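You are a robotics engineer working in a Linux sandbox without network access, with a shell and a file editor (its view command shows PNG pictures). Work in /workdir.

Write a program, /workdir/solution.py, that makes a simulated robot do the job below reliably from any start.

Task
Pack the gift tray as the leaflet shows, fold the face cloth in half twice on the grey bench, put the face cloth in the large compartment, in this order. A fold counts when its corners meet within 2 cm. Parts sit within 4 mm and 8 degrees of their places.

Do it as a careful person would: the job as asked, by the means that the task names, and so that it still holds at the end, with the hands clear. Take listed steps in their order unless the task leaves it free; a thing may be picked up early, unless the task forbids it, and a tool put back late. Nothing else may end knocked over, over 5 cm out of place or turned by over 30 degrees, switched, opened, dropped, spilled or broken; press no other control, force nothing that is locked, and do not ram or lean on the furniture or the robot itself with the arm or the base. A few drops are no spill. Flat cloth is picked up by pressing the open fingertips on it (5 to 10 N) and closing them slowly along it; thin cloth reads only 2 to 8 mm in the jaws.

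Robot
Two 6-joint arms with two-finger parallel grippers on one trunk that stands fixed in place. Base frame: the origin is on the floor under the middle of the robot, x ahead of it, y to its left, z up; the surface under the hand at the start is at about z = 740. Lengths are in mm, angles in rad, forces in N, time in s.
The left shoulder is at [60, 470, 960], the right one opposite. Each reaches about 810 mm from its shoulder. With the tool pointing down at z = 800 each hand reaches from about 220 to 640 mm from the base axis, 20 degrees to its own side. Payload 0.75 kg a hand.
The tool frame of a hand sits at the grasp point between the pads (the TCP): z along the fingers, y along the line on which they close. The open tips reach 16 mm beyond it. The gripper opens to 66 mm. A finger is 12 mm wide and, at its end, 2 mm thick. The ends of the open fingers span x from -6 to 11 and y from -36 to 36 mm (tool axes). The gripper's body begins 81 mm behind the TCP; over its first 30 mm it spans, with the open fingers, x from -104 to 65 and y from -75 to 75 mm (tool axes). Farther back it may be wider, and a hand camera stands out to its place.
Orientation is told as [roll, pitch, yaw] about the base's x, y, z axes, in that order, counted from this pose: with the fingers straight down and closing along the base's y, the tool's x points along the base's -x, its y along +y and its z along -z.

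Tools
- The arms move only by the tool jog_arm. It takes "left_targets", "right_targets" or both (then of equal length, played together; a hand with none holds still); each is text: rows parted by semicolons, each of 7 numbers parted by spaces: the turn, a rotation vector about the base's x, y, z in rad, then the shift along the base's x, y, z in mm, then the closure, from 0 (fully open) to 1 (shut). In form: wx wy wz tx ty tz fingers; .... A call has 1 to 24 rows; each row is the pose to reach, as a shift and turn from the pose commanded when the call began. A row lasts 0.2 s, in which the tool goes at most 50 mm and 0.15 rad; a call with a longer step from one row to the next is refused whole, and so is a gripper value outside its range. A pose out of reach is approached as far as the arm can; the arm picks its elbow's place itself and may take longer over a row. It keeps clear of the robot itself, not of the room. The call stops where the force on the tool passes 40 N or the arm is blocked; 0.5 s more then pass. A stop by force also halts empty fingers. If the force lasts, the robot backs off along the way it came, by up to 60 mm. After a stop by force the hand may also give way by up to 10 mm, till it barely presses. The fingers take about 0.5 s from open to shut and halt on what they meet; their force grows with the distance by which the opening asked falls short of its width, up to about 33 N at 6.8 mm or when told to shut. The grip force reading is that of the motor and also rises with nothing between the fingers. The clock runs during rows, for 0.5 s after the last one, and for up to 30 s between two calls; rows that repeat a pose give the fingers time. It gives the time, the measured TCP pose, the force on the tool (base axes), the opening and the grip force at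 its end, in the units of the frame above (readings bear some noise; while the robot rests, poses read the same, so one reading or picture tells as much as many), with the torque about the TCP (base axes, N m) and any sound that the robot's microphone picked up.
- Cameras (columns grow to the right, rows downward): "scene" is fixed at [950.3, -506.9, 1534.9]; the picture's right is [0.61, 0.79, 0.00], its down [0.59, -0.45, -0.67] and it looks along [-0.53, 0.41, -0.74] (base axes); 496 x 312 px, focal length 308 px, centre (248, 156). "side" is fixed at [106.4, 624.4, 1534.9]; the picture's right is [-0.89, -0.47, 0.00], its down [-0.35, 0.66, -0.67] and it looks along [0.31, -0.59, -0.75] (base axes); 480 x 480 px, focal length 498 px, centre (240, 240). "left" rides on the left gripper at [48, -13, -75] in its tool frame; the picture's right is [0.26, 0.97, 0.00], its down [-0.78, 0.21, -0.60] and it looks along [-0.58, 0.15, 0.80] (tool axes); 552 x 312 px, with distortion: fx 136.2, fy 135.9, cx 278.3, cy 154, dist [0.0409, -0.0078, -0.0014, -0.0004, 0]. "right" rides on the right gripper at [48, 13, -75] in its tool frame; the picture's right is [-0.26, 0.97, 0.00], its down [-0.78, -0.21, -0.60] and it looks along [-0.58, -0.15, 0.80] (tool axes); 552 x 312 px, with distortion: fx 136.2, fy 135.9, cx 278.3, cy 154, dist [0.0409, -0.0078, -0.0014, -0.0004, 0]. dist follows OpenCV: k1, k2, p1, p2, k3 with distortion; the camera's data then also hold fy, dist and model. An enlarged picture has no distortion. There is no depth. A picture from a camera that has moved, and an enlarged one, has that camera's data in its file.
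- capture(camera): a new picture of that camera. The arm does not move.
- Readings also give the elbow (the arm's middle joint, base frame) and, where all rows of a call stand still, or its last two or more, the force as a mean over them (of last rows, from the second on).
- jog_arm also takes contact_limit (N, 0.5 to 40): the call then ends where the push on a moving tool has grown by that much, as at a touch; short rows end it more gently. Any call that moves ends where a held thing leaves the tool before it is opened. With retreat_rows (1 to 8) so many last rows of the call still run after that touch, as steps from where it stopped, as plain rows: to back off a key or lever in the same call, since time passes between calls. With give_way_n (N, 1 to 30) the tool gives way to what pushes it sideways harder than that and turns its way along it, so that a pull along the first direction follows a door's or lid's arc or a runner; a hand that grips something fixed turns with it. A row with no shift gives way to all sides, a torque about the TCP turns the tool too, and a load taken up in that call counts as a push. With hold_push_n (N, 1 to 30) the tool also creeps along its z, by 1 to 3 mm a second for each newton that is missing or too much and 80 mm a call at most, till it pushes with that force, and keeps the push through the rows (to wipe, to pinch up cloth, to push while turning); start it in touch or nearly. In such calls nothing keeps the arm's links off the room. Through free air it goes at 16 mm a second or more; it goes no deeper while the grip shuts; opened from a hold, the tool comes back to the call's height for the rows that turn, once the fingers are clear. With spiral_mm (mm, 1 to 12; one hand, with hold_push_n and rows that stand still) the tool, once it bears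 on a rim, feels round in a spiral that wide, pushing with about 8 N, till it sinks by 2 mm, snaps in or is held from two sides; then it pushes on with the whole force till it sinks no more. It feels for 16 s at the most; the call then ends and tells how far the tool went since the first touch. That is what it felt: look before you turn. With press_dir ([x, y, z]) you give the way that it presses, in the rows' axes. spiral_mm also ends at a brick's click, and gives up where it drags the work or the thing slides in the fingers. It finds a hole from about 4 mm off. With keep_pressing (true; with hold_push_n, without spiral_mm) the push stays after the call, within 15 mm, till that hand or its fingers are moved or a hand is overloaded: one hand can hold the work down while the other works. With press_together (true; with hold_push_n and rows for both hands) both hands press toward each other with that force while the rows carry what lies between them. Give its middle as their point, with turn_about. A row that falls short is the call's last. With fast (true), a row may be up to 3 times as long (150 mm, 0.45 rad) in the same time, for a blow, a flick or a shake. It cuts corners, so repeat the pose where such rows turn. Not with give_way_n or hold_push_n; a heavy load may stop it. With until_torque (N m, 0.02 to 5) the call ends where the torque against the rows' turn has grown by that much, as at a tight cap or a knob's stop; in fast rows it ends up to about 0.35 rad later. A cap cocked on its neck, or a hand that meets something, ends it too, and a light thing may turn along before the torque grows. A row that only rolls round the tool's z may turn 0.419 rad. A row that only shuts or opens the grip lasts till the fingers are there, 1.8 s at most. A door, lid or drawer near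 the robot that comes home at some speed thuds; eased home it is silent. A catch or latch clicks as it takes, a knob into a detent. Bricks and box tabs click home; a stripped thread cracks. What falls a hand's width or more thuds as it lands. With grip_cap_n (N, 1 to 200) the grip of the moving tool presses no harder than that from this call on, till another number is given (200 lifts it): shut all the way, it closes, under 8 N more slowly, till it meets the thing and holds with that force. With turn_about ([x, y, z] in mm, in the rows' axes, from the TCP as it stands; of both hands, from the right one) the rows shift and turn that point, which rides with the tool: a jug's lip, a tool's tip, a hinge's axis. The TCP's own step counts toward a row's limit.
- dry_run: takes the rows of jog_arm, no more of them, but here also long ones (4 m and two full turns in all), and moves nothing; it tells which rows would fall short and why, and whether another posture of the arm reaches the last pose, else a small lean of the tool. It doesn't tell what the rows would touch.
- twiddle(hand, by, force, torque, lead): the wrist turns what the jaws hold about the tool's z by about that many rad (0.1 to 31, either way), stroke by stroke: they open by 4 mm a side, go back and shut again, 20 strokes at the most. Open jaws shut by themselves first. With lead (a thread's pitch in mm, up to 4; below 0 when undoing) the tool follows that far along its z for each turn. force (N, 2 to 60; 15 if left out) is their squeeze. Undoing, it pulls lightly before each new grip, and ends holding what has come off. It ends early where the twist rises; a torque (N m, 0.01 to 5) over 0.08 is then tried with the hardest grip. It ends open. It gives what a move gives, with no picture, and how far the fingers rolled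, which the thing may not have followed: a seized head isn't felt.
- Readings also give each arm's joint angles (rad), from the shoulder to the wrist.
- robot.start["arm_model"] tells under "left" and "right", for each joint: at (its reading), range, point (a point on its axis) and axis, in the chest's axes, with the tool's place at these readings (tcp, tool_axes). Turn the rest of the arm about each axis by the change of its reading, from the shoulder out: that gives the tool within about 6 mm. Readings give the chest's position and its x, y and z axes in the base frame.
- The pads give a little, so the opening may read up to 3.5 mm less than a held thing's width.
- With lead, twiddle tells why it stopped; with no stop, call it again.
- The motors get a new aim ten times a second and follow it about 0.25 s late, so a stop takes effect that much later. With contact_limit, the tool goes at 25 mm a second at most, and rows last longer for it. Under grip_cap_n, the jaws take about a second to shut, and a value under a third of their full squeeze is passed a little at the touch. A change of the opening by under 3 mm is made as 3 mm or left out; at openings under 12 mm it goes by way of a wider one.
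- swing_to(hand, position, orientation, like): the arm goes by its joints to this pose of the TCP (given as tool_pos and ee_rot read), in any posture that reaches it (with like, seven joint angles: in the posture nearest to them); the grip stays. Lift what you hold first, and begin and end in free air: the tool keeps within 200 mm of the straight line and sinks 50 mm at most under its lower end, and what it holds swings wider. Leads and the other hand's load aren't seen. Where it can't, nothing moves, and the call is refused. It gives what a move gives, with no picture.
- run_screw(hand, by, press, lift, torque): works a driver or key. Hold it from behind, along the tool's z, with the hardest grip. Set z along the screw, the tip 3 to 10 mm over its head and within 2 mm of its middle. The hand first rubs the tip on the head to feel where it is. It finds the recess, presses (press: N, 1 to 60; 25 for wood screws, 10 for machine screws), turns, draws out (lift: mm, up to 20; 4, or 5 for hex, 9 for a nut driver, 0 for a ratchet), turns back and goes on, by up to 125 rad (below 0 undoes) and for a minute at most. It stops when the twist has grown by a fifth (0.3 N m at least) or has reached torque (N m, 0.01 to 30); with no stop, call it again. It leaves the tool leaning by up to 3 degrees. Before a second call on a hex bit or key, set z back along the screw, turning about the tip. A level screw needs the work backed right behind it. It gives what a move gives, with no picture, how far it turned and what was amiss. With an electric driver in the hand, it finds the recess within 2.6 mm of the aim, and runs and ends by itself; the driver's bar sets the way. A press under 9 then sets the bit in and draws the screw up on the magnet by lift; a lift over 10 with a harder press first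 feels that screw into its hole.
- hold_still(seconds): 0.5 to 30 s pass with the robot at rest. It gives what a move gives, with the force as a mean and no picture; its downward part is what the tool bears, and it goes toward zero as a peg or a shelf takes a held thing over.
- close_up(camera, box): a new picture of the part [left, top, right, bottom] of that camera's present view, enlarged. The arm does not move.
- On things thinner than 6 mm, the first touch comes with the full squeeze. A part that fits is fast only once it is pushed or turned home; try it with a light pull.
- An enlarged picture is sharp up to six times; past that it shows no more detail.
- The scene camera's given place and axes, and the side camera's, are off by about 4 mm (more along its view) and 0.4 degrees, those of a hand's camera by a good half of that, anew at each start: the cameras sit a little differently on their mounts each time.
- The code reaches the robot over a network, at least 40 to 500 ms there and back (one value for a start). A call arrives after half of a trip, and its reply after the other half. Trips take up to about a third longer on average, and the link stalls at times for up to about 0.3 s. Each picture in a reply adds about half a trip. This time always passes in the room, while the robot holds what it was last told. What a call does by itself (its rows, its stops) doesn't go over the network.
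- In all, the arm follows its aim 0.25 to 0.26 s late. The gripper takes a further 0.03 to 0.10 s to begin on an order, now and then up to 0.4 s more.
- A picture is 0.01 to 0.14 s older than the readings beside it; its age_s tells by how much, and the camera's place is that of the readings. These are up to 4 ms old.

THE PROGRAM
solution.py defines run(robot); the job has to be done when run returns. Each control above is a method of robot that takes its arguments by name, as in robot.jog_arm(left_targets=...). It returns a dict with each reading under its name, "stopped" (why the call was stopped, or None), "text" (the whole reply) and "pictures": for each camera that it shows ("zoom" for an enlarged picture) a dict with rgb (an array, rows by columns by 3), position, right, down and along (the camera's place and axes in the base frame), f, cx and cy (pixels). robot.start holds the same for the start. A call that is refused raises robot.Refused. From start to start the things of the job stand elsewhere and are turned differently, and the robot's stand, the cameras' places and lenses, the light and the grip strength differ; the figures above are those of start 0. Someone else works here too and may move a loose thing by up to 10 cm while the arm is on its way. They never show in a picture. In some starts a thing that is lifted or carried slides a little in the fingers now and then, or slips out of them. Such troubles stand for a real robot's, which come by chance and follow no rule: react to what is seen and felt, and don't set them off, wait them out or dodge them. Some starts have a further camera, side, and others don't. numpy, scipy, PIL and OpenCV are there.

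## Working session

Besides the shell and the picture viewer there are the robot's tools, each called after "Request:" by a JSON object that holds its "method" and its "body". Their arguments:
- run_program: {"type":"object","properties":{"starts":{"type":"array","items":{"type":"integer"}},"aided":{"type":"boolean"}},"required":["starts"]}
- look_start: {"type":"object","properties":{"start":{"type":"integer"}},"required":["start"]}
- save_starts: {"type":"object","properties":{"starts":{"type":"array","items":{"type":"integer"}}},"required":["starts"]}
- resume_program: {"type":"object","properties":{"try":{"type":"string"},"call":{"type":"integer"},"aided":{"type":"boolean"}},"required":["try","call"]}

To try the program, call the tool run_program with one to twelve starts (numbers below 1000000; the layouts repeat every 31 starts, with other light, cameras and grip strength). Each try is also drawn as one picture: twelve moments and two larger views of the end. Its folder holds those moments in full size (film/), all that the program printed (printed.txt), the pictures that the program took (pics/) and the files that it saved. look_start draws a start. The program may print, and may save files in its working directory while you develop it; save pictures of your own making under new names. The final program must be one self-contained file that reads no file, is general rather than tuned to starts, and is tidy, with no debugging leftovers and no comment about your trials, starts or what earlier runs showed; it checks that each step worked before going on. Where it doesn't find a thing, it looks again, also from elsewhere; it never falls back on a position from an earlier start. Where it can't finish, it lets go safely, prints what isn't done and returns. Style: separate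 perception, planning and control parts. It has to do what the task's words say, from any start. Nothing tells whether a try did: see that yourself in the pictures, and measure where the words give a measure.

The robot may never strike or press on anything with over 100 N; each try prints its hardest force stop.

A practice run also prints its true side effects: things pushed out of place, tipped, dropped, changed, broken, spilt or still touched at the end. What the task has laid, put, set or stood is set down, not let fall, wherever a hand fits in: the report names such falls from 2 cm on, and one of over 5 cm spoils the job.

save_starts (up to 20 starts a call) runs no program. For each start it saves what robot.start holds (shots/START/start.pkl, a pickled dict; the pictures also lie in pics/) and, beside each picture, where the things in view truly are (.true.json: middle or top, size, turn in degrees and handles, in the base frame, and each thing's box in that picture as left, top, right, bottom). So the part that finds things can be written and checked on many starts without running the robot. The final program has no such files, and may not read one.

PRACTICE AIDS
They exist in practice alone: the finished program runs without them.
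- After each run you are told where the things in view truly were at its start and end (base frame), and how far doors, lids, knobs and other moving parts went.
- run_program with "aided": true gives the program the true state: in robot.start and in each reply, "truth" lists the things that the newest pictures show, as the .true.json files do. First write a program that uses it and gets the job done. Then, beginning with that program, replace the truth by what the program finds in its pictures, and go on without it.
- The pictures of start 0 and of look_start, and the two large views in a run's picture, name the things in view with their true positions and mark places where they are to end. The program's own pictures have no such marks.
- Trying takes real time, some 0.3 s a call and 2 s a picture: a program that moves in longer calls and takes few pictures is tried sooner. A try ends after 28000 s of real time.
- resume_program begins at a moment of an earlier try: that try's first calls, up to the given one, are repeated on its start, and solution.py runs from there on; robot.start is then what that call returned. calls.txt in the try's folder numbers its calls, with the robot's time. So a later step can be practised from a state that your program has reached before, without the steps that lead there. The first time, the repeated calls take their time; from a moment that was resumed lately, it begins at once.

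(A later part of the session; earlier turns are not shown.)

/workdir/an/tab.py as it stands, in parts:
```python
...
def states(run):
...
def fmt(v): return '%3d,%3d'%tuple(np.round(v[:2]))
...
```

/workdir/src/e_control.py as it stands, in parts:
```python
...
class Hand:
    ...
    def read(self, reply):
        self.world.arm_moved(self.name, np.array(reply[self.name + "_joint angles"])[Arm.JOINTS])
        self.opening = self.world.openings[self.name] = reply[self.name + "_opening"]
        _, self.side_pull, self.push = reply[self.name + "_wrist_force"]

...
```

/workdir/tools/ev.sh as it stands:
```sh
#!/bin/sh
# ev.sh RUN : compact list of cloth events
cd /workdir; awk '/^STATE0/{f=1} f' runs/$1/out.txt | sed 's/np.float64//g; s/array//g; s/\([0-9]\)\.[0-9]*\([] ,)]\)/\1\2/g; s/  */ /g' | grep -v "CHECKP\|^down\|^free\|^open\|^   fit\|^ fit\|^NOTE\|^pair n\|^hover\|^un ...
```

```bash
cd /workdir; cat an/var.py; python3 an/var.py '063*' '064*'; W=170 tools/ev.sh 064_start312 | tail -32
```

```text
import sys,glob,re,numpy as np
sys.argv,pats=sys.argv[:1],sys.argv[1:]
exec(open('an/tab.py').read())
def hands(l):
    return {m[0]:(np.array([float(x) for x in m[1].split()]),float(m[2])) for m in re.findall(r'\| ([lr]) \[([^\]]*)\] o([\d.]+)',l)}
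for run in sorted(glob.glob('/workdir/runs/'+pats[0])):
    T,ev=states(run); txt=run[-3:]
    for tag,n,l in ev:
        if tag.startswith('VAR') or tag=='STATE1':
            C=T[n][0]; L=np.argsort(C[:,1]); r=L[:2][np.argsort(C[L[:2],2])]; l_=L[2:][np.argsort(C[L[2:],2])]; a,d,b,c=l_[0],l_[1],r[0],r[1]; R=T[n][1]
            if tag=='STATE1': txt+=' || L %s R %s hem %d'%(fmt(C[d]-C[a]),fmt(C[c]-C[b]),np.linalg.norm((C[d]-C[c])[:2]))
            else:
                H=hands(l); txt+=' | span %3d cor %3d o%.1f %.1f z %2d %2d Fy %3d %3d'%(np.linalg.norm((H['l'][0]-H['r'][0])[:2]),np.linalg.norm((C[d]-C[c])[:2]),H['l'][1],H['r'][1],C[d,2]-H['l'][0][2],C[c,2]-H['r'][0][2],R['left_wrist_force'][1],R['right_wrist_force'][1])
    o=open(run+'/out.txt').read(); i=o.find('HEM ')
    print(txt,re.findall(r'STOP.{70}|Error.{20}',o[i:])[:2] if i>0 else 'no hem')
219 || L -12, 17 R  12, 21 hem 273 []
220 || L  -6,  4 R   4,  9 hem 272 ['STOP 111 stopped in row 6 (right hand): the held thing left the tool; the ']
221 || L  -9, -3 R  -2,  3 hem 267 []
223 || L -11,  4 R   7,  6 hem 273 []
224 || L  -9,  9 R   8, 13 hem 270 []
228 || L  -3,  7 R   8, 14 hem 269 []
232 || L -11, 10 R  14, 16 hem 270 ['STOP 74 stopped in row 4 (right hand): the held thing left the tool; the c']
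237 || L  -5,  6 R   6, 15 hem 269 ['STOP 91 stopped in row 1 (right hand): the force on the tool passed its li', 'STOP 107 stopped in row 5 (right hand): the held thing left the tool; the ']
250 || L -10, 12 R   9, 16 hem 272 []
259 || L  -5,  5 R  13, 17 hem 269 []
263 || L  -4,  9 R   5, 10 hem 273 ['STOP 86 stopped in row 5 (right hand): the held thing left the tool; the c']
586 || L  -9,  7 R   7, 10 hem 273 ['STOP 115 stopped in row 6 (right hand): the held thing left the tool; the ']
spread n69 t119 [[429 95 815] [464 -168 822] [496 -154 1060] [481 83 1069]] 0 1069 | l [ 469 79 1049] o3 Fz-5 | r [ 482 -150 1047] o3 Fz-4
spread n70 t122 [[375 99 743] [395 -176 743] [295 -163 879] [275 73 884]] 0 884 | l [263 68 863] o3 Fz3 | r [ 281 -159 866] o3 Fz4
spread n71 t124 [[375 99 743] [395 -176 743] [351 -171 841] [344 66 853]] 0 853 | l [340 65 829] o3 Fz2 | r [ 339 -166 826] o3 Fz4
 near right [ 404 -186 ] [[ 388 -176] 92 0]
 near left [404 86 ] [[368 100] -168 0]
spread n74 t128 [[376 99 743] [393 -176 743] [335 -154 834] [308 81 843]] 0 843 | r [ 321 -152 820] o3 Fz2
spread n75 t130 [[376 99 743] [393 -176 743] [376 -148 796] [348 88 802]] 0 802 | l [338 83 783] o3 Fz1 | r [ 360 -147 783] o3 Fz1
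 near right [ 388 -176] [[ 387 -177] 92 0]
 near left [368 100] [[375 100] -169 0]
spread n78 t133 [[380 99 743] [393 -176 743] [391 -147 769] [368 88 772]] 0 772 | l [356 83 755] o3 Fz2 | r [ 376 -146 757] o3 Fz2
 box 38926 [140 291] 1.0
STATE1 n84 t147 [[382 99 743] [392 -176 743] [397 -159 755] [371 109 756]] 0 760 | r [327 -26 989] o65 Fz-4
 first [ 319 -181] 90.61689654620108
 first [ 319 -181] 90.61689654620108
STOP 92 stopped in row 4 right hand: the held thing left the tool; the commanded pose is now the measured one
pinched n93 t161 [[382 89 743] [380 -189 745] [394 -170 760] [371 99 756]] 0 775 | r [ 318 -165 742] o7 Fz7
 flap 36 18 7.2
arc n94 t165 [[383 83 743] [375 -60 852] [386 -2 847] [372 93 756]] 0 880 | r [315 -30 849] o4 Fz-1
 last [316 88]
 flap 34 18 4.5
arc n96 t169 [383 83 743] rel [[-10 10 13] [6 -11 21] [-9 -21 30]] 0 798 SPREAD 31 | r [314 53 765 ] o4 Fz1
 box 20473 [145 152] 1.0
STATE2 n103 t184 [383 83 743] rel [[7 -11 8] [-10 10 11] [-5 -17 20]] 0 782 SPREAD 27 | r [282 -0 984 ] o65 Fz-4
scooped n108 t200 [380 94 743] rel [[8 -10 9] [-10 10 11] [-4 -17 21]] 0 777 SPREAD 28 | r [314 -12 748] o9 Fz5
stow n110 t207 [526 -45 743] rel [[8 -8 9] [-13 9 11] [-1 -18 20]] 0 800 SPREAD 30 | r [ 478 -156 772] o9 Fz-5
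stow n111 t210 [544 -187 743] rel [[-10 11 9] [6 -12 11] [-4 -16 28]] 0 831 SPREAD 28 | r [ 478 -284 804] o9 Fz-5
stow n112 t212 [545 -283 747] rel [[5 -11 10] [-10 10 12] [-2 -21 20]] 0 801 SPREAD 32 | r [ 477 -389 773] o9 Fz2
 box 21107 [146 156] 1.0
STATE2 n118 t221 [545 -284 747] rel [[6 -11 10] [-10 11 12] [-2 -20 20]] 0 778 SPREAD 32 | r [ 461 -354 991] o66 Fz-4
ALL DONE
END n119 t224 [545 -284 747] rel [[6 -11 10] [-10 11 12] [-2 -20 20]] 0 778 SPREAD 32
real 438 sim 224
```

```bash
cd /workdir; ls runs/064_start312 runs/064_start312/pics | head -120; cat exp/dbg.py exp/spy2.py
```

```text
runs/064_start312:
calls.txt
f001_001.jpg
f002_002.jpg
f009_003.jpg
f011_004.jpg
f101_005.jpg
f116_006.jpg
film
film.png
fits.pkl
log.pkl
o016_left.jpg
o019_right.jpg
o033_left.jpg
o036_right.jpg
o038_right.jpg
o040_right.jpg
o050_left.jpg
o052_left.jpg
o072_right.jpg
o073_left.jpg
o076_right.jpg
o077_left.jpg
o084_right.jpg
o086_right.jpg
o088_right.jpg
o095_right.jpg
o103_right.jpg
o118_right.jpg
out.txt
pics
printed.txt
solution.py
v016_left.pkl
v019_right.pkl
v033_left.pkl
v036_right.pkl
v038_right.pkl
v040_right.pkl
v050_left.pkl
v052_left.pkl
v072_right.pkl
v073_left.pkl
v076_right.pkl
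v077_left.pkl
v084_right.pkl
v086_right.pkl
v088_right.pkl
v095_right.pkl
v103_right.pkl
v118_right.pkl

runs/064_start312/pics:
000_left.json
000_left.png
000_right.json
000_right.png
000_scene.json
000_scene.png
000_side.json
000_side.png
001_zoom.json
001_zoom.png
002_zoom.json
002_zoom.png
006_zoom.json
006_zoom.png
008_zoom.json
008_zoom.png
011_zoom.json
011_zoom.png
013_zoom.json
013_zoom.png
016_zoom.json
016_zoom.png
017_zoom.json
017_zoom.png
019_zoom.json
019_zoom.png
023_zoom.json
023_zoom.png
038_zoom.json
038_zoom.png
039_zoom.json
039_zoom.png
041_zoom.json
041_zoom.png
045_zoom.json
045_zoom.png
048_zoom.json
048_zoom.png
050_zoom.json
050_zoom.png
063_zoom.json
063_zoom.png
065_zoom.json
065_zoom.png
090_zoom.json
090_zoom.png
091_zoom.json
091_zoom.png
094_zoom.json
094_zoom.png
096_zoom.json
096_zoom.png
104_zoom.json
104_zoom.png
107_zoom.json
107_zoom.png
109_zoom.json
109_zoom.png
117_zoom.json
117_zoom.png
125_zoom.json
125_zoom.png
127_zoom.json
127_zoom.png
143_zoom.json
143_zoom.png


# ---- experiment helpers
import sys, time, pickle
from PIL import Image
np.set_printoptions(precision=2, suppress=True, linewidth=200)
D = np.radians
LIMIT = [1000, 1900]
class Spy:
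    """wraps robot: logs calls, keeps truth"""
    def __init__(s, robot):
        s.r = robot; s.start = robot.start; s.Refused = robot.Refused; s.n = 0; s.truth = robot.start.get('truth'); s.log = []; s.t = robot.start.get('t', 0); s.t0 = time.time(); s.last = robot.start
    def __getattr__(s, name):
        def f(**k):
            if s.n > LIMIT[0] or time.time() - s.t0 > LIMIT[1]: raise RuntimeError('debug limit')
            r = getattr(s.r, name)(**k); s.n += 1
            if r.get('truth'): s.truth = r['truth']
            if 't' in r: s.t = r['t']
            if 'left_tool_pos' in r: s.last = r
            s.log.append((s.n, name, k, {a: b for a, b in r.items() if a != 'pictures'}))
            if r.get('stopped'): print('STOP', s.n, r['stopped'])
            for l in r.get('text','').split('\n'):
                if 'out of reach' in l or 'short' in l or 'sound' in l: print('NOTE', s.n, l[:200])
            return r
        return f
    def thing(s, name, k=0): return [x for x in s.truth if x['name'] == name][k]
    def zoom(s, cam, P, radius, name):
        c = s.start['pictures'][cam]
        d = np.array(P) - c['position']; z = d @ c['along']
        u = c['cx'] + c['f'] * (d @ c['right']) / z; v = c['cy'] + c['f'] * (d @ c['down']) / z; r = c['f'] * radius / z
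        H, W = c['rgb'].shape[:2]
        p = s.close_up(camera=cam, box=[float(x) for x in (max(0, u - r), max(0, v - r), min(W, u + r), min(H, v + r))])['pictures']['zoom']
        Image.fromarray(p['rgb']).save('z%03d_%s.png' % (s.n, name))
    def done(s):
        pickle.dump(s.log, open('log.pkl', 'wb')); print('real %.0f sim %.0f' % (time.time() - s.t0, s.t)); sys.stdout.flush()
class FakeWorld:
    def __init__(s, start, model):
        s.arms = {h: Arm(model[h], np.array([0, 0, 960.])) for h in HANDS}; s.joints = {}; s.openings = {}
    def joint_offsets(s, h): return np.zeros(6)
    def tool(s, h): return s.arms[h].tool_at(s.joints[h])
_look=Eyes.look
def _spy_look(self,camera,points=None,margin=12):
    v=_look(self,camera,points,margin); v.n=self.robot.n; v.truth=self.robot.truth; return v
Eyes.look=_spy_look
def _draw(w,view,ths,mean,bp,k=2):
    im=cv2.resize((255*(view.rgb/255).clip(0,1)**.7).astype(np.uint8),None,fx=k,fy=k,interpolation=cv2.INTER_CUBIC)
    for P,u,n,o,*_ in w.edges(view,ths,mean,.5,bp):
        for a,b in zip(u,o): cv2.circle(im,(int((a[0]*k+k/2-.5)*8),int((a[1]*k+k/2-.5)*8)),9,(0,255,0) if abs(b)<1 else (255,255,0) if abs(b)<1.5 else (255,0,0),-1,cv2.LINE_AA,3)
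    return im
_fit=World.fit; _cnt=[0]; FITS=[]
def _spy_fit(self,view,things,reaches,guess=None,by_pattern=True):
    m,S,q=_fit(self,view,things,reaches,guess,by_pattern); c=m-self.belief.mean; _cnt[0]+=1
    txt=''
    for t in things:
        if t.shape is FINGERS or not view.truth: continue
        own=t.base@nudge(self.part(t,m)); P=self.arms[t.holder].tool_at(self.joints[t.holder]+self.joint_offsets(t.holder,m))@own if t.holder else own
        cen=apply(P,np.array([0,0,t.shape.size[2]/2])); tr=[np.array(x['centre']) for x in view.truth if x['name']==t.shape.name]
        if tr: txt+=' err %s'%(cen-min(tr,key=lambda x:norm(x-cen))).round(1)
    print('   fit n%d %s %s q=%s surprise %.0f%s'%(view.n,view.camera,[t.shape.name[-5:] for t in things],np.round(q,2),c@np.linalg.solve(self.belief.spread,c),txt)); sys.stdout.flush()
    Image.fromarray(_draw(self,view,things,m,by_pattern)).save('f%03d_%03d.jpg'%(view.n,_cnt[0]),quality=88)
    FITS.append((view.n,view.camera,view.focal,view.centre,[(t.shape.name,T,t.holder) for t,T in zip(things,self.to_camera(view,things,m))],None,q))
    return Fit(m,S,q)
World.fit=_spy_fit
```

```bash
cd /workdir; r=runs/064_start312; python3 tools/mont.py 3 520 $r/o076_right.jpg $r/o077_left.jpg $r/o084_right.jpg $r/o088_right.jpg $r/o095_right.jpg $r/o103_right.jpg; cat src/c_perception2.py; cat src/e_control.py
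```

```text
class Corner:
    """A square corner of the cloth. The cloth fills the quarter turn that follows yaw; a low flaw marks a clear one."""

    def __init__(self, place, yaw, flaw=0.0):
        self.place, self.yaw, self.flaw = place, yaw, flaw

    def at(self, first, second):
        """The place that lies so far along its first and its second edge."""
        return self.place + first * heading(self.yaw) + second * heading(self.yaw + np.pi / 2)


class ClothOutline:
    """The outline that the cloth has in a view if it lies at the level z: points 1 mm apart, anticlockwise."""

    def __init__(self, view, camera, centre, radius, z):
        plan = Plan(centre - radius, centre + radius, 1.0)
        mask = (plan.drawn(view, camera, view.coloured(["purple"]), z) > 0.5).astype(np.uint8)
        mask = cv2.morphologyEx(cv2.morphologyEx(mask, cv2.MORPH_CLOSE, plan.disc(5)), cv2.MORPH_OPEN, plan.disc(3))
        self.area = float(mask.sum())
        self.points, self.clear = np.zeros((0, 2)), np.zeros(0, bool)
        if self.area < 600:
            return
        points = ndimage.gaussian_filter1d(plan.outlines(mask)[0][::-1], 1.2, axis=0, mode="wrap")
        lengths = np.r_[0, np.cumsum(norm(np.diff(points, axis=0)))]
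        self.points = np.array([np.interp(np.arange(lengths[-1]), lengths, column) for column in points.T]).T
        outward = unit(np.roll(self.points, -3, axis=0) - np.roll(self.points, 3, axis=0))[:, ::-1] * [1, -1]
        beside = np.c_[self.points + 6 * outward, np.full(len(outward), z)]
        level = view.sample((view.log - view.white).mean(axis=2), view.pixels(apply(inverse(camera), beside))[None])[0]
        self.clear = (level > -0.82) & (abs(self.points - centre) < radius - 3).all(axis=1)

    def corners(self, arm=36, bluntness=3.5):
        """The places where two straight stretches of that length meet squarely, the clearest first."""
        count = len(self.points)
        if count < 3 * arm:
            return []
        lines, flaws = [], 0.0
        for way in (1, -1):
            index = (np.arange(count)[:, None] + way * np.arange(int(1.5 * bluntness) + 1, arm)) % count
            stretch = self.points[index]
            middle = stretch.mean(axis=1)
            along = unit(np.einsum("k,nkc->nc", np.linspace(-1, 1, index.shape[1]), stretch))
            lines.append((middle, along))
            bend = abs(cross(along[:, None], stretch - middle[:, None])).max(axis=1)
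            flaws = flaws + (bend / 2.0) ** 2 + 12 * (1 - self.clear[index].mean(axis=1))
        (first_middle, first), (second_middle, second) = lines
        sine = cross(first, second)
        places = first_middle + first * (cross(second_middle - first_middle, second) / np.maximum(sine, 0.1))[:, None]
        skew = np.arctan2(sine, (first * second).sum(axis=1)) - np.pi / 2
        flaws = flaws + (skew / 0.2) ** 2 + (norm(places - self.points) / bluntness) ** 2
        best = np.flatnonzero((flaws < 9) & (flaws == ndimage.minimum_filter1d(flaws, arm, mode="wrap")))
        return sorted((Corner(places[k], angle_of(first[k]) + skew[k] / 2, flaws[k]) for k in best),
                      key=lambda corner: corner.flaw)

    def edge_at(self, place, outward, length, reach):
        """The place, moved outward or inward on to the outline's stretch of that length around it, if that is seen."""
        offsets = self.points[self.clear] - place
        offsets = offsets[(abs(cross(outward, offsets)) < length / 2) & (abs(offsets @ outward) < reach)] @ outward
        return place + np.median(offsets) * outward if len(offsets) > 12 else place

    def box(self):
        """The corners of the least rectangle round the outline, anticlockwise from the far right one, and its sides."""
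        centre, sides, degrees = cv2.minAreaRect(self.points.astype(np.float32))
        yaw = wrap(np.radians(degrees), np.pi / 2)
        sides = np.array(sides if abs(wrap(np.radians(degrees) - yaw, np.pi)) < 1 else sides[::-1])
        corners = [Corner(centre + x * sides[0] / 2 * heading(yaw) + y * sides[1] / 2 * heading(yaw + np.pi / 2),
                          yaw + (k + 1) * np.pi / 2) for k, (x, y) in enumerate(((1, -1), (1, 1), (-1, 1), (-1, -1)))]
        return corners, sides


# ========================================================================= control

class Hand:
    """One arm's readings, and what is known of its commands."""

    FRICTION = np.array([4.0, 14.0, 7.5, 5.0, 6.0, 4.0]) / 1000
    SAG = np.array([0.0, 0.0, -22.0, 0.0, 11.0, 0.0]) / 1000
    WIDEST = 66.0

    def __init__(self, name, world, start):
        self.name, self.world, self.arm = name, world, world.arms[name]
        self.lead, self.pressing = np.zeros(6), None
        self.read(start)
        self.gap = self.opening if self.opening < self.WIDEST - 1 else self.WIDEST

    def read(self, reply):
        self.world.arm_moved(self.name, np.array(reply[self.name + "_joint angles"])[Arm.JOINTS])
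        self.opening = self.world.openings[self.name] = reply[self.name + "_opening"]
        _, self.side_pull, self.push = reply[self.name + "_wrist_force"]

    @property
    def tool(self):
        return self.world.tool(self.name)

    @property
    def pose(self):
        tool = self.tool
        return pose_of(tool, self.arm.bearing(tool[:3, 3]))

    def command(self):
        """The frame that the motors are thought to aim at."""
        if self.pressing is not None:
            return self.pressing
        return self.arm.tool_at(self.world.joints[self.name] + self.SAG + self.lead)

    def commands_for(self, poses):
        """Frames to command so that the tool passes these poses in spite of the joints' friction."""
        offsets = self.world.joint_offsets(self.name)
        joints = resting = self.world.joints[self.name]
        for pose in poses:
            joints = self.arm.joints_for(tool_frame(pose), joints + offsets) - offsets
            moving = abs(joints - resting) > 0.0012
            self.lead = np.where(moving, np.sign(joints - resting) * self.FRICTION, self.lead)
            resting = np.where(moving, joints, resting)
            yield self.arm.tool_at(resting + self.SAG + self.lead)


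class Motion:
    """Moves the hands along paths of poses."""

    def __init__(self, robot, world):
        self.robot = robot
        self.hands = {name: Hand(name, world, robot.start) for name in HANDS}

    def call(self, tool, **arguments):
        reply = getattr(self.robot, tool)(**arguments)
        for hand in self.hands.values():
            hand.read(reply)
        return reply

    def follow(self, paths, step=36.0, gaps=None, press=False, **options):
        """Takes each hand through its poses, in step with the other. Tells why it stopped, if it did.

        With press, the last pose lies beyond something on which the hand is to bear.
        """
        corners = {hand: np.array([hand.pose, *path]) for hand, path in paths.items()}
        legs = np.max([np.maximum(norm(np.diff(c[:, :3], axis=0)), 290 * norm(np.diff(c[:, 3:], axis=0)))
                       for c in corners.values()], axis=0)
        times = np.concatenate([k + np.linspace(0, 1, max(1, int(np.ceil(leg / step))) + 1)[1:]
                                for k, leg in enumerate(legs)])
        plans = {}
        for hand, poses in corners.items():
            dense = np.array([np.interp(times, np.arange(len(poses)), column) for column in poses.T]).T
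            frames = [hand.command(), *hand.commands_for(dense)]
            gap = (gaps or {}).get(hand, hand.gap)
            plans[hand] = list(zip(frames, np.linspace(hand.gap, gap, len(frames))))
            hand.pressing = frames[-1] if press else None
        return self.play(self.refined(plans), options)

    @staticmethod
    def refined(plans):
        """The plans with rows put in where a step would be too long."""
        result = {hand: plan[:1] for hand, plan in plans.items()}
        for k in range(1, len(next(iter(plans.values())))):
            steps = {hand: row_between(plan[k - 1][0], plan[k][0]) for hand, plan in plans.items()}
            count = int(max(max(norm(s[:3]) / 0.145, norm(s[3:]) / 48) for s in steps.values())) + 1
            for hand, step in steps.items():
                before = plans[hand][k - 1][0]
                result[hand] += [(frame(before[:3, 3] + step[3:] * share, turn(step[:3] * share) @ before[:3, :3]),
                                  plans[hand][k][1]) for share in np.arange(1, count + 1) / count]
        return result

    def play(self, plans, options):
        rows = len(next(iter(plans.values()))) - 1
        for part in np.array_split(np.arange(1, rows + 1), (rows + 23) // 24):
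            targets = {}
            for hand, plan in plans.items():
                targets[hand.name + "_targets"] = ";".join(
                    " ".join("%.4f" % value for value in
                             [*row_between(plan[part[0] - 1][0], plan[k][0]), 1 - plan[k][1] / Hand.WIDEST])
                    for k in part)
                hand.gap = plan[part[-1]][1]
            reply = self.call("jog_arm", **targets, **options)
            stopped = reply["stopped"] or ("out of reach" if "out of reach" in reply["text"] else None)
            if stopped:
                for hand in plans:
                    hand.lead, hand.pressing = np.zeros(6), None
                return stopped
        return None

    def settle(self, targets, within=1.5, tries=2):
        """Corrects a move's sideways miss; a small one with the wrist alone, which sticks least."""
        for _ in range(tries):
            paths = {}
            for hand, pose in targets.items():
                miss = pose - hand.pose
                if max(norm(miss[:2]), 80 * abs(miss[3])) > within:
                    paths[hand] = [swung(hand.pose, pose) if norm(miss[:2]) < 7 else pose]
            if not paths or self.follow(paths):
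                return

    def sink(self, hand, depth, within=1.5, down=-UP, **options):
        """Lowers the hand by a depth. Tells why it stopped, if it did."""
        start, way = hand.pose, np.r_[down, 0, 0, 0]
        stopped = self.follow({hand: [start + depth * way]}, step=7, **options)
        short = depth - (hand.pose - start) @ way
        if not stopped and short > within:
            stopped = self.follow({hand: [start + (depth - 0.35 * short) * way]}, **options)
        return stopped

    def set_jaws(self, gaps, rows=1, **options):
        """Brings the jaws to these gaps while the arms stand still."""
        for count in (rows, 1, 1):
            plans = {hand: [(np.eye(4), value) for value in np.linspace(hand.gap, gap, count + 1)]
                     for hand, gap in gaps.items()}
            if self.play(plans, options) != "out of reach":
                return

    def wait(self, seconds):
        self.call("hold_still", seconds=seconds)


def row_between(first, second):
    return np.r_[turn_vector(second[:3, :3] @ first[:3, :3].T), second[:3, 3] - first[:3, 3]]
```

View /workdir/tmp/m.png

```text
read_image /workdir/tmp/m.png failed: ret.returncode=1, ret.stderr=b'convert: the picture is 4320x1040 pixels; each side may be at most 4096\n'
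```

```bash
cd /workdir; r=runs/064_start312; python3 tools/mont.py 2 380 $r/o076_right.jpg $r/o077_left.jpg $r/o084_right.jpg $r/o088_right.jpg $r/o095_right.jpg $r/o103_right.jpg; python3 -c "
from PIL import Image; print(Image.open('/workdir/tmp/m.png').size)"; cat tools/mont.py
```

```text
(2104, 1140)
#!/usr/bin/env python3
"""mont.py cols height files... -> tmp/m.png"""
import sys, os
from PIL import Image, ImageDraw
cols, h = int(sys.argv[1]), int(sys.argv[2]); fs=sys.argv[3:]
ims=[]
for f in fs:
    i=Image.open(f).convert('RGB'); i=i.resize((int(i.width*h/i.height),h),Image.LANCZOS)
    d=ImageDraw.Draw(i); n=os.path.basename(f)[:-4]; d.rectangle([0,0,6*len(n)+4,11],fill=(0,0,0)); d.text((2,0),n,fill=(255,255,0)); ims.append(i)
rows=[ims[k:k+cols] for k in range(0,len(ims),cols)]
W=Image.new('RGB',(max(sum(i.width for i in r) for r in rows),h*len(rows)))
for k,r in enumerate(rows):
    x=0
    for i in r: W.paste(i,(x,k*h)); x+=i.width
W.save('/workdir/tmp/m.png')
```

View /workdir/tmp/m.png

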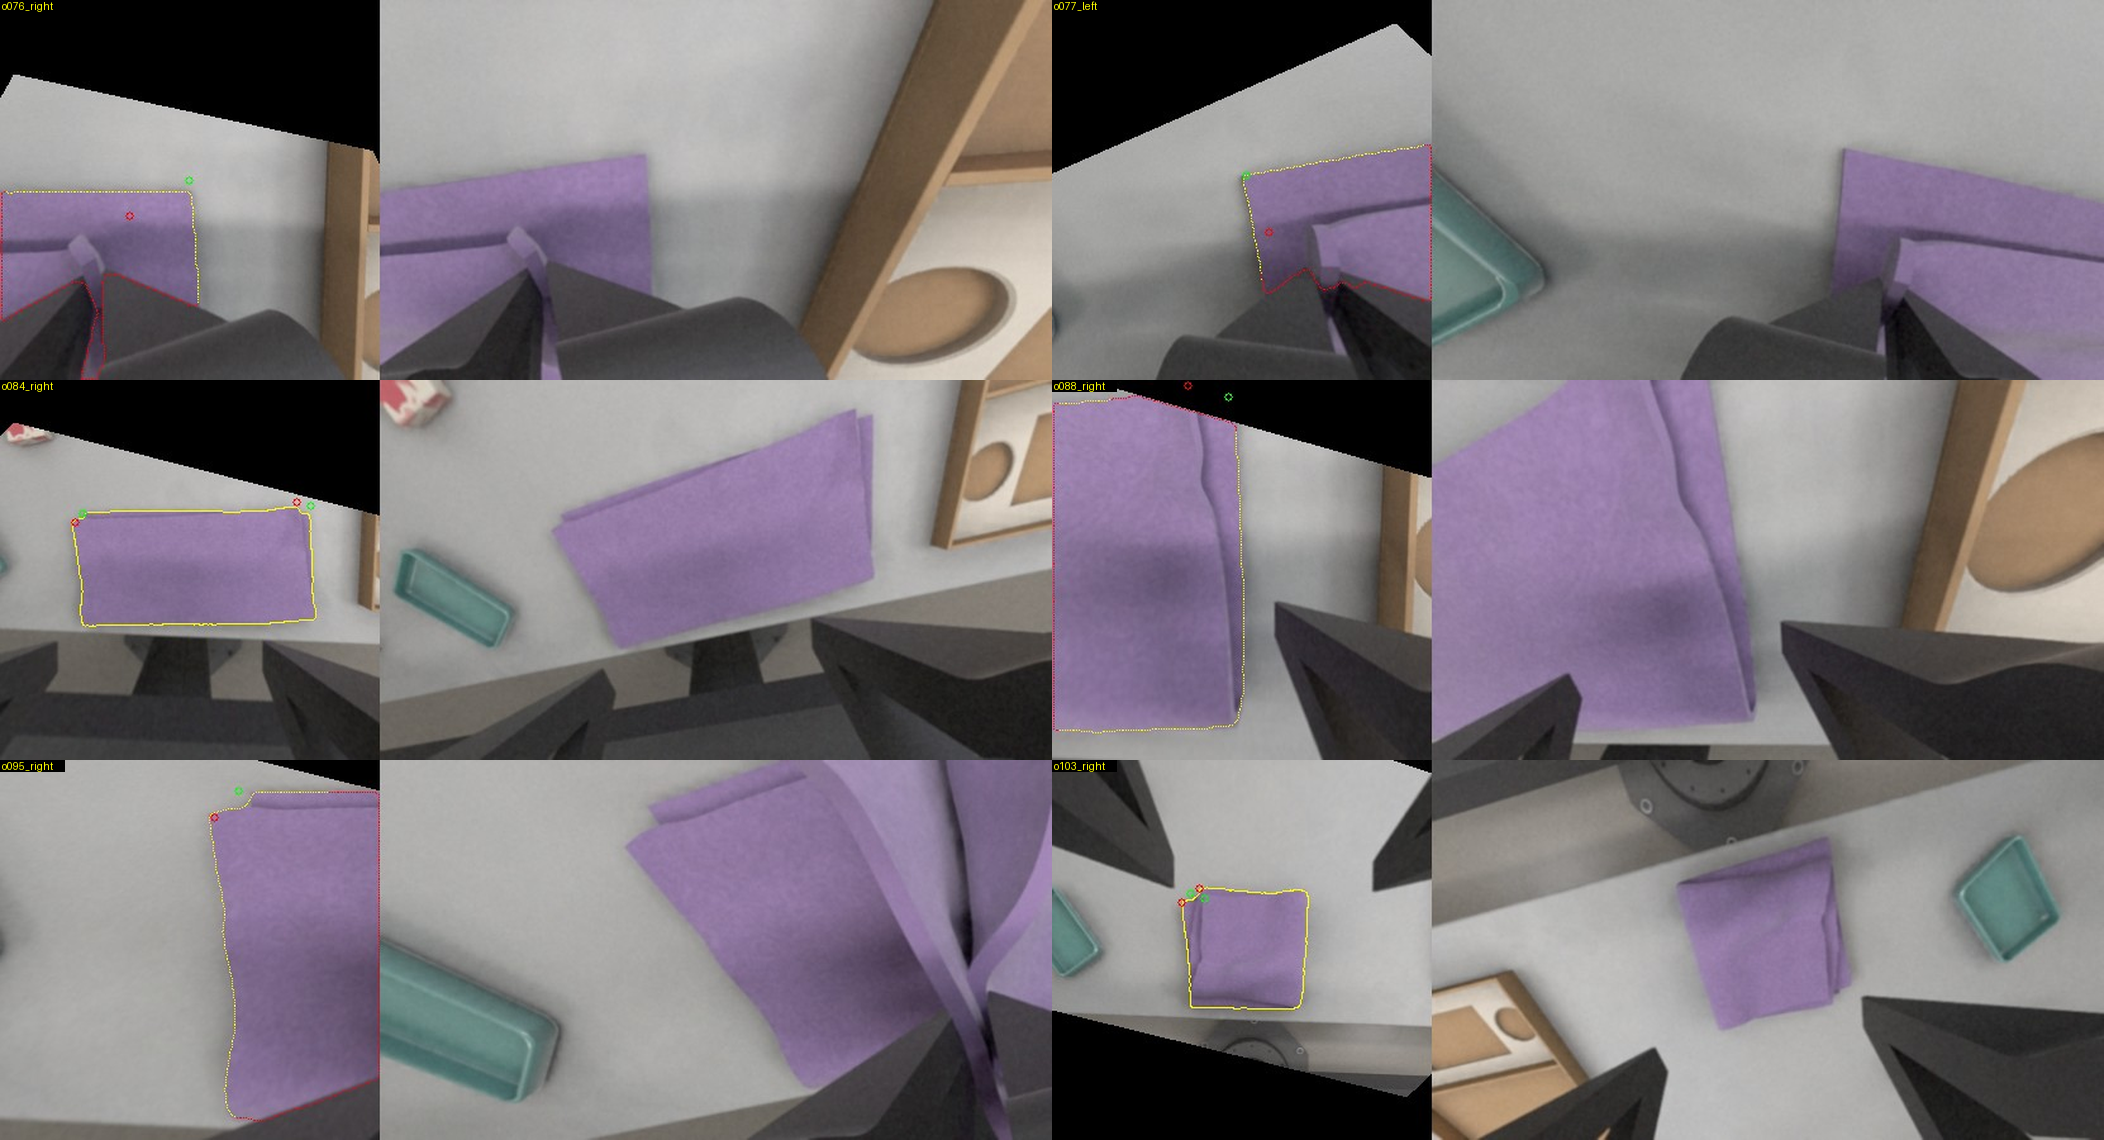

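```bash
cd /workdir; cat > an/f2.py <<'E'
import sys,glob,re,numpy as np
sys.argv,pats=sys.argv[:1],sys.argv[1:]
exec(open('an/tab.py').read())
def hands(l):
    return {m[0]:(np.array([float(x) for x in m[1].split()]),float(m[2])) for m in re.findall(r'\| ([lr]) \[([^\]]*)\] o([\d.]+)',l)}
rows=[]
for pat in pats:
  for run in sorted(glob.glob('/workdir/runs/'+pat)):
    try: T,ev=states(run)
    except Exception: continue
    tags=[e[0] for e in ev]
    if 'arc' not in tags: continue
    i=tags.index('arc')
    if tags[i+1]!='arc' or 'STATE2' not in tags or 'STATE1' not in tags[:i]: continue
    s1=max(k for k in range(i) if tags[k]=='STATE1'); p=max(k for k in range(i) if tags[k]=='pinched')
    s2=[k for k in range(i,len(tags)) if tags[k]=='STATE2']
    C=T[ev[s1][1]][0]
    L=np.argsort(C[:,1]); r=L[:2][np.argsort(C[L[:2],2])]; l=L[2:][np.argsort(C[L[2:],2])]; a,d,b,c=l[0],l[1],r[0],r[1]
    o=open(run+'/out.txt').read()
    deg=float(re.findall(r'  first \[.*\] ([\d.]+)',o)[0]); way=np.array([np.cos(np.radians(deg)),np.sin(np.radians(deg))]); M=np.array([[way[1],-way[0]],way])
    fl=[float(x) for x in re.findall(r'  flap ([\d.]+) ([\d.]+) ([\d.]+)',o)[1]]
    last=np.array([float(x) for x in re.findall(r'  last \[(.*)\]',o)[0].split()])
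    R=lambda v: M@v[:2]
    E=T[ev[i+1][1]][0]; H=hands(ev[i+1][2])['r'][0]; S=T[ev[s2[0]][1]][0]
    X=T[ev[s2[1]][1]][0] if len(s2)>1 else S
    row=dict(run=run[-12:],L=R(C[d]-C[a]),Rr=R(C[c]-C[b]),o=fl[2],bite=fl[1],flap=fl[0],hand_last=R(H[:2]-last),last_a=R(last-E[a,:2]),bH=R(E[b]-H),cH=R(E[c]-H),bz=E[b,2]-740,Hz=H[2]-740,
       db=R(S[b]-S[a]-E[b]+E[a]),dc=R(S[c]-S[a]-E[c]+E[a]),b=R(S[b]-S[a]),c=R(S[c]-S[a]),d=R(S[d]-S[a]),sb=(X[b]-X[a])[:2]-R(S[b]-S[a]),sc=(X[c]-X[a])[:2]-R(S[c]-S[a]),sd=(X[d]-X[a])[:2]-R(S[d]-S[a]))
    rows.append(row)
    print(' '.join('%s %s'%(k,v if k=='run' else fmt(v) if np.ndim(v) else '%4.1f'%v) for k,v in row.items() if k not in('sb','sc','sd','d')))
for k in rows[0]:
    if k!='run':
        v=np.array([r[k] for r in rows]); print(k,np.median(v,0).round(1),(1.48*np.median(abs(v-np.median(v,0)),0)).round(1),v.std(0).round(1))
import pickle; pickle.dump(rows,open('tmp/f2rows.pkl','wb'))
E
python3 an/f2.py '057*' '058*' '060*' '063*' '064*'
```

```text
run /057_start31 L  -5,  1 Rr   3, 11 o  7.0 bite 16.9 flap 28.4 hand_last   5,-30 last_a -64, -1 bH  46,-26 cH  63, 27 bz 42.0 Hz 24.4 db  16, 62 dc   0, 17 b   2,  5 c   3, 13
run /057_start39 L  -7,  1 Rr   3, 11 o  7.4 bite 16.1 flap 25.1 hand_last   5,-23 last_a -74,  6 bH  48,-34 cH  70, 11 bz 50.0 Hz 26.9 db  21, 52 dc  -1, 16 b   1,  2 c   1, 10
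run /057_start41 L   4, -9 Rr  -3,  6 o 10.4 bite 16.3 flap 23.3 hand_last  -1,-24 last_a -61, -6 bH  54, -1 cH  55, 11 bz 53.0 Hz 25.5 db  10, 31 dc  -1, 36 b   2,  1 c  -8, 18
run /057_start43 L  -9,  4 Rr   5, 14 o  7.0 bite 17.7 flap 30.7 hand_last   3,-28 last_a -75,  4 bH  51,-35 cH  74, 14 bz 42.0 Hz 28.0 db  22, 62 dc   1, 15 b   0,  3 c   3,  7Traceback (most recent call last):
  File "/workdir/an/f2.py", line 14, in <module>
    if tags[i+1]!='arc' or 'STATE2' not in tags or 'STATE1' not in tags[:i]: continue
       ~~~~^^^^^
IndexError: list index out of range
```

```bash
cd /workdir; sed -i "s/if tags\[i+1\]!='arc'/if len(tags)<i+2 or tags[i+1]!='arc'/" an/f2.py; W=170 tools/ev.sh 057_start31 | grep -A12 STATE1;  python3 an/f2.py '058*' '060*' '063*' '064*'
```

```text
STATE1 n400 t599 [[451 99 744] [472 -174 743] [474 -163 750] [446 100 755]] 0 760 | r [401 -36 989] o65 Fz-6
 first [ 403 -185] 93.59667156957512
 first [ 403 -184] 93.59667156957512
pinched n410 t616 [[451 88 744] [465 -189 743] [473 -180 752] [446 89 755]] 0 774 | r [ 408 -165 744] o8 Fz6
 flap 29 16 8.3
arc n411 t620 [[452 87 744] [441 -67 848] [465 -1 867] [447 88 755]] 0 886 | r [401 -29 851] o7 Fz-1
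 last [386 81 ]
 flap 28 16 7.0
arc n413 t623 [451 87 744] rel [[-4 1 11] [-10 -58 38] [3 -4 40]] 0 803 SPREAD 59 | r [393 52 764] o7 Fz2
 box 21494 [155 149 ] 1.0
STATE2 n420 t638 [452 87 743] rel [[-4 2 5] [2 13 14] [2 5 21]] 0 775 SPREAD 13 | r [350 -15 980] o65 Fz-4
scooped n426 t647 [449 99 743] rel [[-4 2 5] [2 13 14] [3 3 21]] 0 775 SPREAD 13 | r [397 -5 751] o9 Fz5
stow n427 t653 [567 -50 743] rel [[-4 2 5] [0 13 14] [2 3 21]] 0 801 SPREAD 13 | r [ 523 -155 775] o8 Fz-5
run /058_start55 L -10,  4 Rr   3, 13 o  7.0 bite 17.3 flap 26.8 hand_last   2,-27 last_a -69,  5 bH  47,-28 cH  65, 22 bz 44.0 Hz 25.4 db  18, 59 dc   1, 12 b  -3,  8 c  -1, 12
run /058_start56 L -12,  1 Rr   4, 13 o  6.5 bite 19.0 flap 40.0 hand_last   0,-42 last_a -65,  1 bH  46,-33 cH  61, 16 bz 31.0 Hz 26.1 db  18, 73 dc   6, 27 b  -1, -1 c   1,  2
run /058_start57 L -10, -3 Rr   3, 16 o  7.4 bite 21.1 flap 29.6 hand_last   1,-32 last_a -75,  5 bH  55,-27 cH  69, 14 bz 54.0 Hz 24.8 db  14, 57 dc   3, 11 b  -5,  2 c  -2, -3
run /058_start58 L  -7,  3 Rr   2, 13 o  6.3 bite 17.1 flap 28.6 hand_last   1,-28 last_a -63,  0 bH  41,-28 cH  60, 22 bz 44.0 Hz 24.8 db  23, 60 dc   3, 15 b   1,  4 c   1,  9
run /058_start60 L -13,  3 Rr   2, 15 o  7.0 bite 17.7 flap 25.7 hand_last   0,-27 last_a -65,  2 bH  38,-18 cH  61, 24 bz 50.0 Hz 22.5 db  19, 48 dc   1,  7 b  -9,  5 c  -4,  6
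run /058_start62 L  -8, -1 Rr   8, 20 o  6.6 bite 18.6 flap 28.1 hand_last   4,-27 last_a -68, -3 bH  46,-25 cH  70, 23 bz 44.0 Hz 24.9 db  15, 59 dc   1, 10 b  -4,  4 c   6,  3
run /058_start63 L  -8,  3 Rr  -1, 23 o  6.3 bite 16.0 flap 27.0 hand_last   5,-26 last_a -72,  3 bH  35,-41 cH  63, 22 bz 38.0 Hz 28.6 db  28, 64 dc   1,  8 b  -4, -1 c  -3,  6
run /058_start69 L  -9, -1 Rr   2, 13 o  7.0 bite 16.3 flap 29.3 hand_last   2,-28 last_a -63, -4 bH  39,-33 cH  62, 14 bz 41.0 Hz 28.1 db  22, 65 dc   1, 20 b   0,  0 c   2,  2
run /058_start71 L  -9, 22 Rr  -3, 36 o  7.0 bite 27.3 flap 31.8 hand_last   2,-32 last_a -74, 19 bH   9,-15 cH  11,  4 bz 27.0 Hz 26.5 db   4, 54 dc  -1, 21 b -59, 26 c -62, 12
run 060_start100 L   2,-13 Rr  -7,  4 o  8.5 bite 19.1 flap 31.1 hand_last   1,-29 last_a -64, -7 bH  49,-31 cH  57,  1 bz 45.0 Hz 24.6 db  24, 54 dc   2, 42 b  11,-13 c  -4,  7
run 060_start102 L  -6, -7 Rr  -1, 13 o  6.1 bite 16.8 flap 27.8 hand_last   4,-28 last_a -70, -4 bH  46,-28 cH  68, 21 bz 45.0 Hz 25.0 db  20, 61 dc   2, 16 b   0,  2 c   4,  6
run 060_start110 L  -9,  5 Rr   9, 13 o  5.5 bite 15.6 flap 28.1 hand_last   6,-28 last_a -70,  7 bH  52,-31 cH  67, 21 bz 37.0 Hz 27.2 db  11, 68 dc   3, 17 b  -1, 16 c   7, 16
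run 060_start111 L  -6, -1 Rr  -2,  8 o  6.8 bite 18.0 flap 26.0 hand_last   1,-26 last_a -58, -3 bH  45,-11 cH  51, 34 bz 50.0 Hz 24.8 db  12, 47 dc   0, 13 b   0,  7 c  -6, 18
run 060_start113 L  -4,  0 Rr   4, 13 o  6.1 bite 16.7 flap 23.7 hand_last  -3,-23 last_a -67, -1 bH  48,-23 cH  65, 29 bz 46.0 Hz 23.6 db  18, 58 dc   2, 10 b  -5, 11 c  -3, 15
run 060_start116 L  -7,  0 Rr   0, 10 o  7.5 bite 16.8 flap 23.3 hand_last   1,-24 last_a -70,  2 bH  47,  6 cH  66, 25 bz 48.0 Hz 22.9 db  16, 17 dc   0,  3 b  -6,  0 c  -4,  6
run 060_start118 L  -4,  3 Rr   3,  9 o  6.5 bite 20.0 flap 38.5 hand_last   3,-36 last_a -61,  0 bH  39,-38 cH  56,  6 bz 34.0 Hz 30.7 db  24, 69 dc   4, 39 b   5, -5 c   2,  9
run 060_start119 L  -8, -2 Rr  -3,  8 o  6.8 bite 17.1 flap 24.1 hand_last  -2,-26 last_a -73,  1 bH  58,-18 cH  61, 15 bz 52.0 Hz 23.0 db  16, 49 dc   7, 27 b  -1,  5 c  -8, 17
run 060_start493 L   1, -6 Rr   1,  8 o  6.5 bite 17.9 flap 28.4 hand_last   2,-27 last_a -63, -5 bH  45,-32 cH  61, 22 bz 44.0 Hz 29.0 db  21, 63 dc   2, 22 b   5, -1 c   1, 12
run /060_start93 L  -8,  1 Rr   8, 12 o  6.5 bite 17.3 flap 29.8 hand_last   4,-30 last_a -71, -2 bH  48,-30 cH  66, 30 bz 35.0 Hz 24.7 db  18, 71 dc   2, 17 b  -1,  9 c   1, 15
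run /060_start97 L  -3,-13 Rr -10,  4 o  6.6 bite 16.7 flap 25.7 hand_last   2,-25 last_a -67,-11 bH  52,-22 cH  56, 23 bz 47.0 Hz 25.7 db  18, 55 dc   2, 23 b   5, -3 c  -8, 10
run /060_start99 L  -5, -7 Rr  -3,  7 o  7.2 bite 16.5 flap 27.0 hand_last  -1,-25 last_a -62, -8 bH  44,-29 cH  52,  9 bz 50.0 Hz 25.0 db  19, 61 dc   4, 35 b  -1, -1 c  -8, 11
run 063_start219 L -13, 16 Rr  11, 22 o  6.7 bite 19.6 flap 27.6 hand_last  -4,-27 last_a -69,  9 bH  52,-35 cH  79, 27 bz 30.0 Hz 24.6 db  18, 69 dc   1,  1 b  -4, 16 c   6,  9
run 063_start220 L  -6,  4 Rr   5,  9 o  6.5 bite 19.6 flap 41.6 hand_last  -1,-40 last_a -76, 11 bH  44,-31 cH  61, -3 bz 25.0 Hz 29.9 db  16, 78 dc  -3, 62 b -17, 19 c -18, 31
run 063_start221 L  -9, -4 Rr  -2,  3 o  7.7 bite 18.3 flap 25.3 hand_last  -5,-28 last_a -53, -8 bH  45,-17 cH  49, 26 bz 47.0 Hz 24.7 db  12, 53 dc   3, 23 b  -1,  0 c  -5, 12
run 063_start223 L -11,  4 Rr   7,  6 o  6.6 bite 17.6 flap 28.6 hand_last  -7,-29 last_a -79, 14 bH  49,-37 cH  66, 22 bz 46.0 Hz 24.1 db  21, 76 dc   8, 21 b -16, 25 c -12, 28
run 063_start224 L  -9,  9 Rr   8, 13 o  7.2 bite 18.4 flap 34.9 hand_last  -8,-35 last_a -73, 13 bH  49,-29 cH  63, 20 bz 26.0 Hz 24.7 db   7, 66 dc   1, 21 b -24, 15 c -16, 20
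run 063_start228 L  -3,  7 Rr   9, 13 o  6.1 bite 15.3 flap 26.8 hand_last  -2,-25 last_a -73, 11 bH  40,-36 cH  62, 21 bz 25.0 Hz 26.3 db  14, 68 dc   2, 14 b -22, 18 c -12, 21
run 063_start232 L -11, 10 Rr  14, 16 o  6.6 bite 15.7 flap 26.2 hand_last  -6,-24 last_a -74, 11 bH  54,  9 cH  74, 30 bz 46.0 Hz 25.4 db  14, 19 dc   2,  1 b -13, 14 c  -3, 18
run 063_start237 L  -4,  6 Rr   7, 14 o 11.3 bite 15.3 flap 22.3 hand_last  -6,-21 last_a -73, 13 bH  65, -3 cH  71, 16 bz 25.0 Hz 24.8 db   0,  1 dc   1,  4 b -14,-10 c  -7, 12
run 063_start250 L -11, 11 Rr   8, 17 o  6.5 bite 17.8 flap 26.8 hand_last  -5,-27 last_a -66,  5 bH  55,-29 cH  78, 29 bz 45.0 Hz 25.5 db  17, 60 dc   0,  5 b   1,  9 c   6, 12
run 063_start259 L  -4,  6 Rr  15, 15 o  7.5 bite 16.3 flap 31.3 hand_last  -3,-29 last_a -73, 16 bH  41,-37 cH  69, 10 bz 25.0 Hz 24.8 db  13, 68 dc  -1, 25 b -22, 18 c  -8, 22
run 063_start263 L  -4,  9 Rr   5, 10 o  6.2 bite 18.1 flap 26.6 hand_last  -2,-26 last_a -74, 11 bH  53,-26 cH  64, 29 bz 28.0 Hz 25.1 db   7, 60 dc   2,  9 b -16, 18 c -10, 22
run 063_start586 L  -9,  7 Rr   7, 10 o  6.2 bite 16.8 flap 31.8 hand_last  -1,-30 last_a -62,  3 bH  44,-27 cH  60, 25 bz 30.0 Hz 27.0 db  16, 73 dc   4, 29 b  -3, 17 c   1, 26
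run 064_start281 L -10, 13 Rr   4, 18 o  5.9 bite 17.2 flap 34.2 hand_last   3,-35 last_a -66,  6 bH  44,-31 cH  71, 25 bz 28.0 Hz 25.3 db  21, 70 dc   2, 11 b   3, 10 c  10,  7
run 064_start282 L  -2,  2 Rr   5,  5 o  8.8 bite 17.1 flap 45.6 hand_last   3,-47 last_a -72,  9 bH  44,-28 cH  60, -6 bz 28.0 Hz 25.7 db  11, 60 dc   3, 52 b -14, -6 c  -7,  7
run 064_start283 L  -4, -2 Rr   3,  4 o  7.0 bite 16.9 flap 32.9 hand_last   2,-33 last_a -55, -9 bH  42, 22 cH  51, 36 bz 45.0 Hz 25.5 db  12, 11 dc   6, 15 b   1, -9 c   4,  9
run 064_start285 L   3, -1 Rr   9, -1 o  6.9 bite 18.2 flap 37.2 hand_last  -2,-37 last_a -74, 11 bH  46,-35 cH  66, 14 bz 34.0 Hz 25.0 db  11, 61 dc   1, 25 b -19,  0 c  -8, 13
run 064_start286 L  -4,  5 Rr   2, 10 o  6.6 bite 15.2 flap 37.7 hand_last   1,-36 last_a -68,  9 bH  43,-29 cH  58, 13 bz 26.0 Hz 24.9 db  14, 65 dc   7, 31 b -10,  8 c  -2, 16
run 064_start290 L  -8, 11 Rr  10, 19 o  6.1 bite 16.3 flap 42.8 hand_last   4,-42 last_a -72, 19 bH  39,-38 cH  64, 15 bz 25.0 Hz 28.9 db  18, 65 dc   3, 14 b -12,  4 c  -2,  6
run 064_start294 L  -6, 11 Rr   9, 11 o  6.6 bite 18.8 flap 37.3 hand_last  -1,-37 last_a -74, 12 bH  47,-32 cH  74, 22 bz 34.0 Hz 23.2 db  17, 60 dc   1,  9 b -11,  3 c   0,  6
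run 064_start299 L  -8,  8 Rr   4,  7 o  6.0 bite 16.0 flap 31.5 hand_last   0,-30 last_a -74,  9 bH  52,-24 cH  68, 24 bz 41.0 Hz 23.2 db  15, 50 dc   5,  9 b  -7,  6 c  -1, 12
run 064_start312 L -11, 10 Rr   5, 17 o  4.5 bite 18.3 flap 34.8 hand_last  -3,-35 last_a -66,  6 bH  60,  8 cH  75, 18 bz 33.0 Hz 25.0 db   4,  4 dc   1,  0 b  -5,-17 c   7,-11
run 064_start313 L   3,  0 Rr  11,  1 o  9.0 bite 19.8 flap 52.3 hand_last   4,-56 last_a -72,  9 bH  42,-23 cH  59,-16 bz 29.0 Hz 24.8 db   4, 65 dc  -5, 78 b -22, -5 c -13, 15
run 064_start316 L  -2, -1 Rr   9,  7 o  5.6 bite 21.1 flap 38.6 hand_last  -2,-40 last_a -79, 11 bH  42, -6 cH  65, 14 bz 48.0 Hz 22.8 db  13, 24 dc   6, 21 b -26,-11 c -10,  5
run 064_start321 L  -5,  5 Rr   7,  8 o  7.5 bite 20.1 flap 41.6 hand_last   2,-42 last_a -70, 11 bH  50,-35 cH  65, 12 bz 37.0 Hz 25.5 db  14, 59 dc   5, 21 b  -4, -8 c   2,  2
L [-7.1  3. ] [4.2 6.4] [3.9 6.9]
Rr [ 4.3 11.6] [5.4 5.5] [5.2 6.5]
o 6.6 0.6 1.0
bite 17.3 1.6 2.1
flap 29.3 4.9 6.5
hand_last [  0.6 -28.9] [3.5 4.7] [3.3 7. ]
last_a [-70.    5.3] [5.8 8.8] [5.7 7.7]
bH [ 45.6 -28.5] [5.3 7.7] [ 8.2 13.8]
cH [63.6 21.4] [6.  9.1] [10.3 10.4]
bz 38.0 11.8 9.1
Hz 25.0 0.7 1.8
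db [15.7 60.2] [4.2 9.5] [ 5.7 18.5]
dc [ 2.  16.8] [ 1.6 11.4] [ 2.5 15.5]
b [-4.3  4.3] [7.8 8.6] [11.7 10. ]
c [-2.8 11.7] [7.2 7.3] [10.8  7.9]
d [-6.1  3.1] [4.1 5.1] [4.  6.7]
sb [ 3.6 -5. ] [1.5 2.9] [1.8 3.1]
sc [-0.8 -1.1] [1.6 3. ] [1.7 3.4]
sd [-0.   1.7] [1.3 2.5] [1.2 2.9]
```

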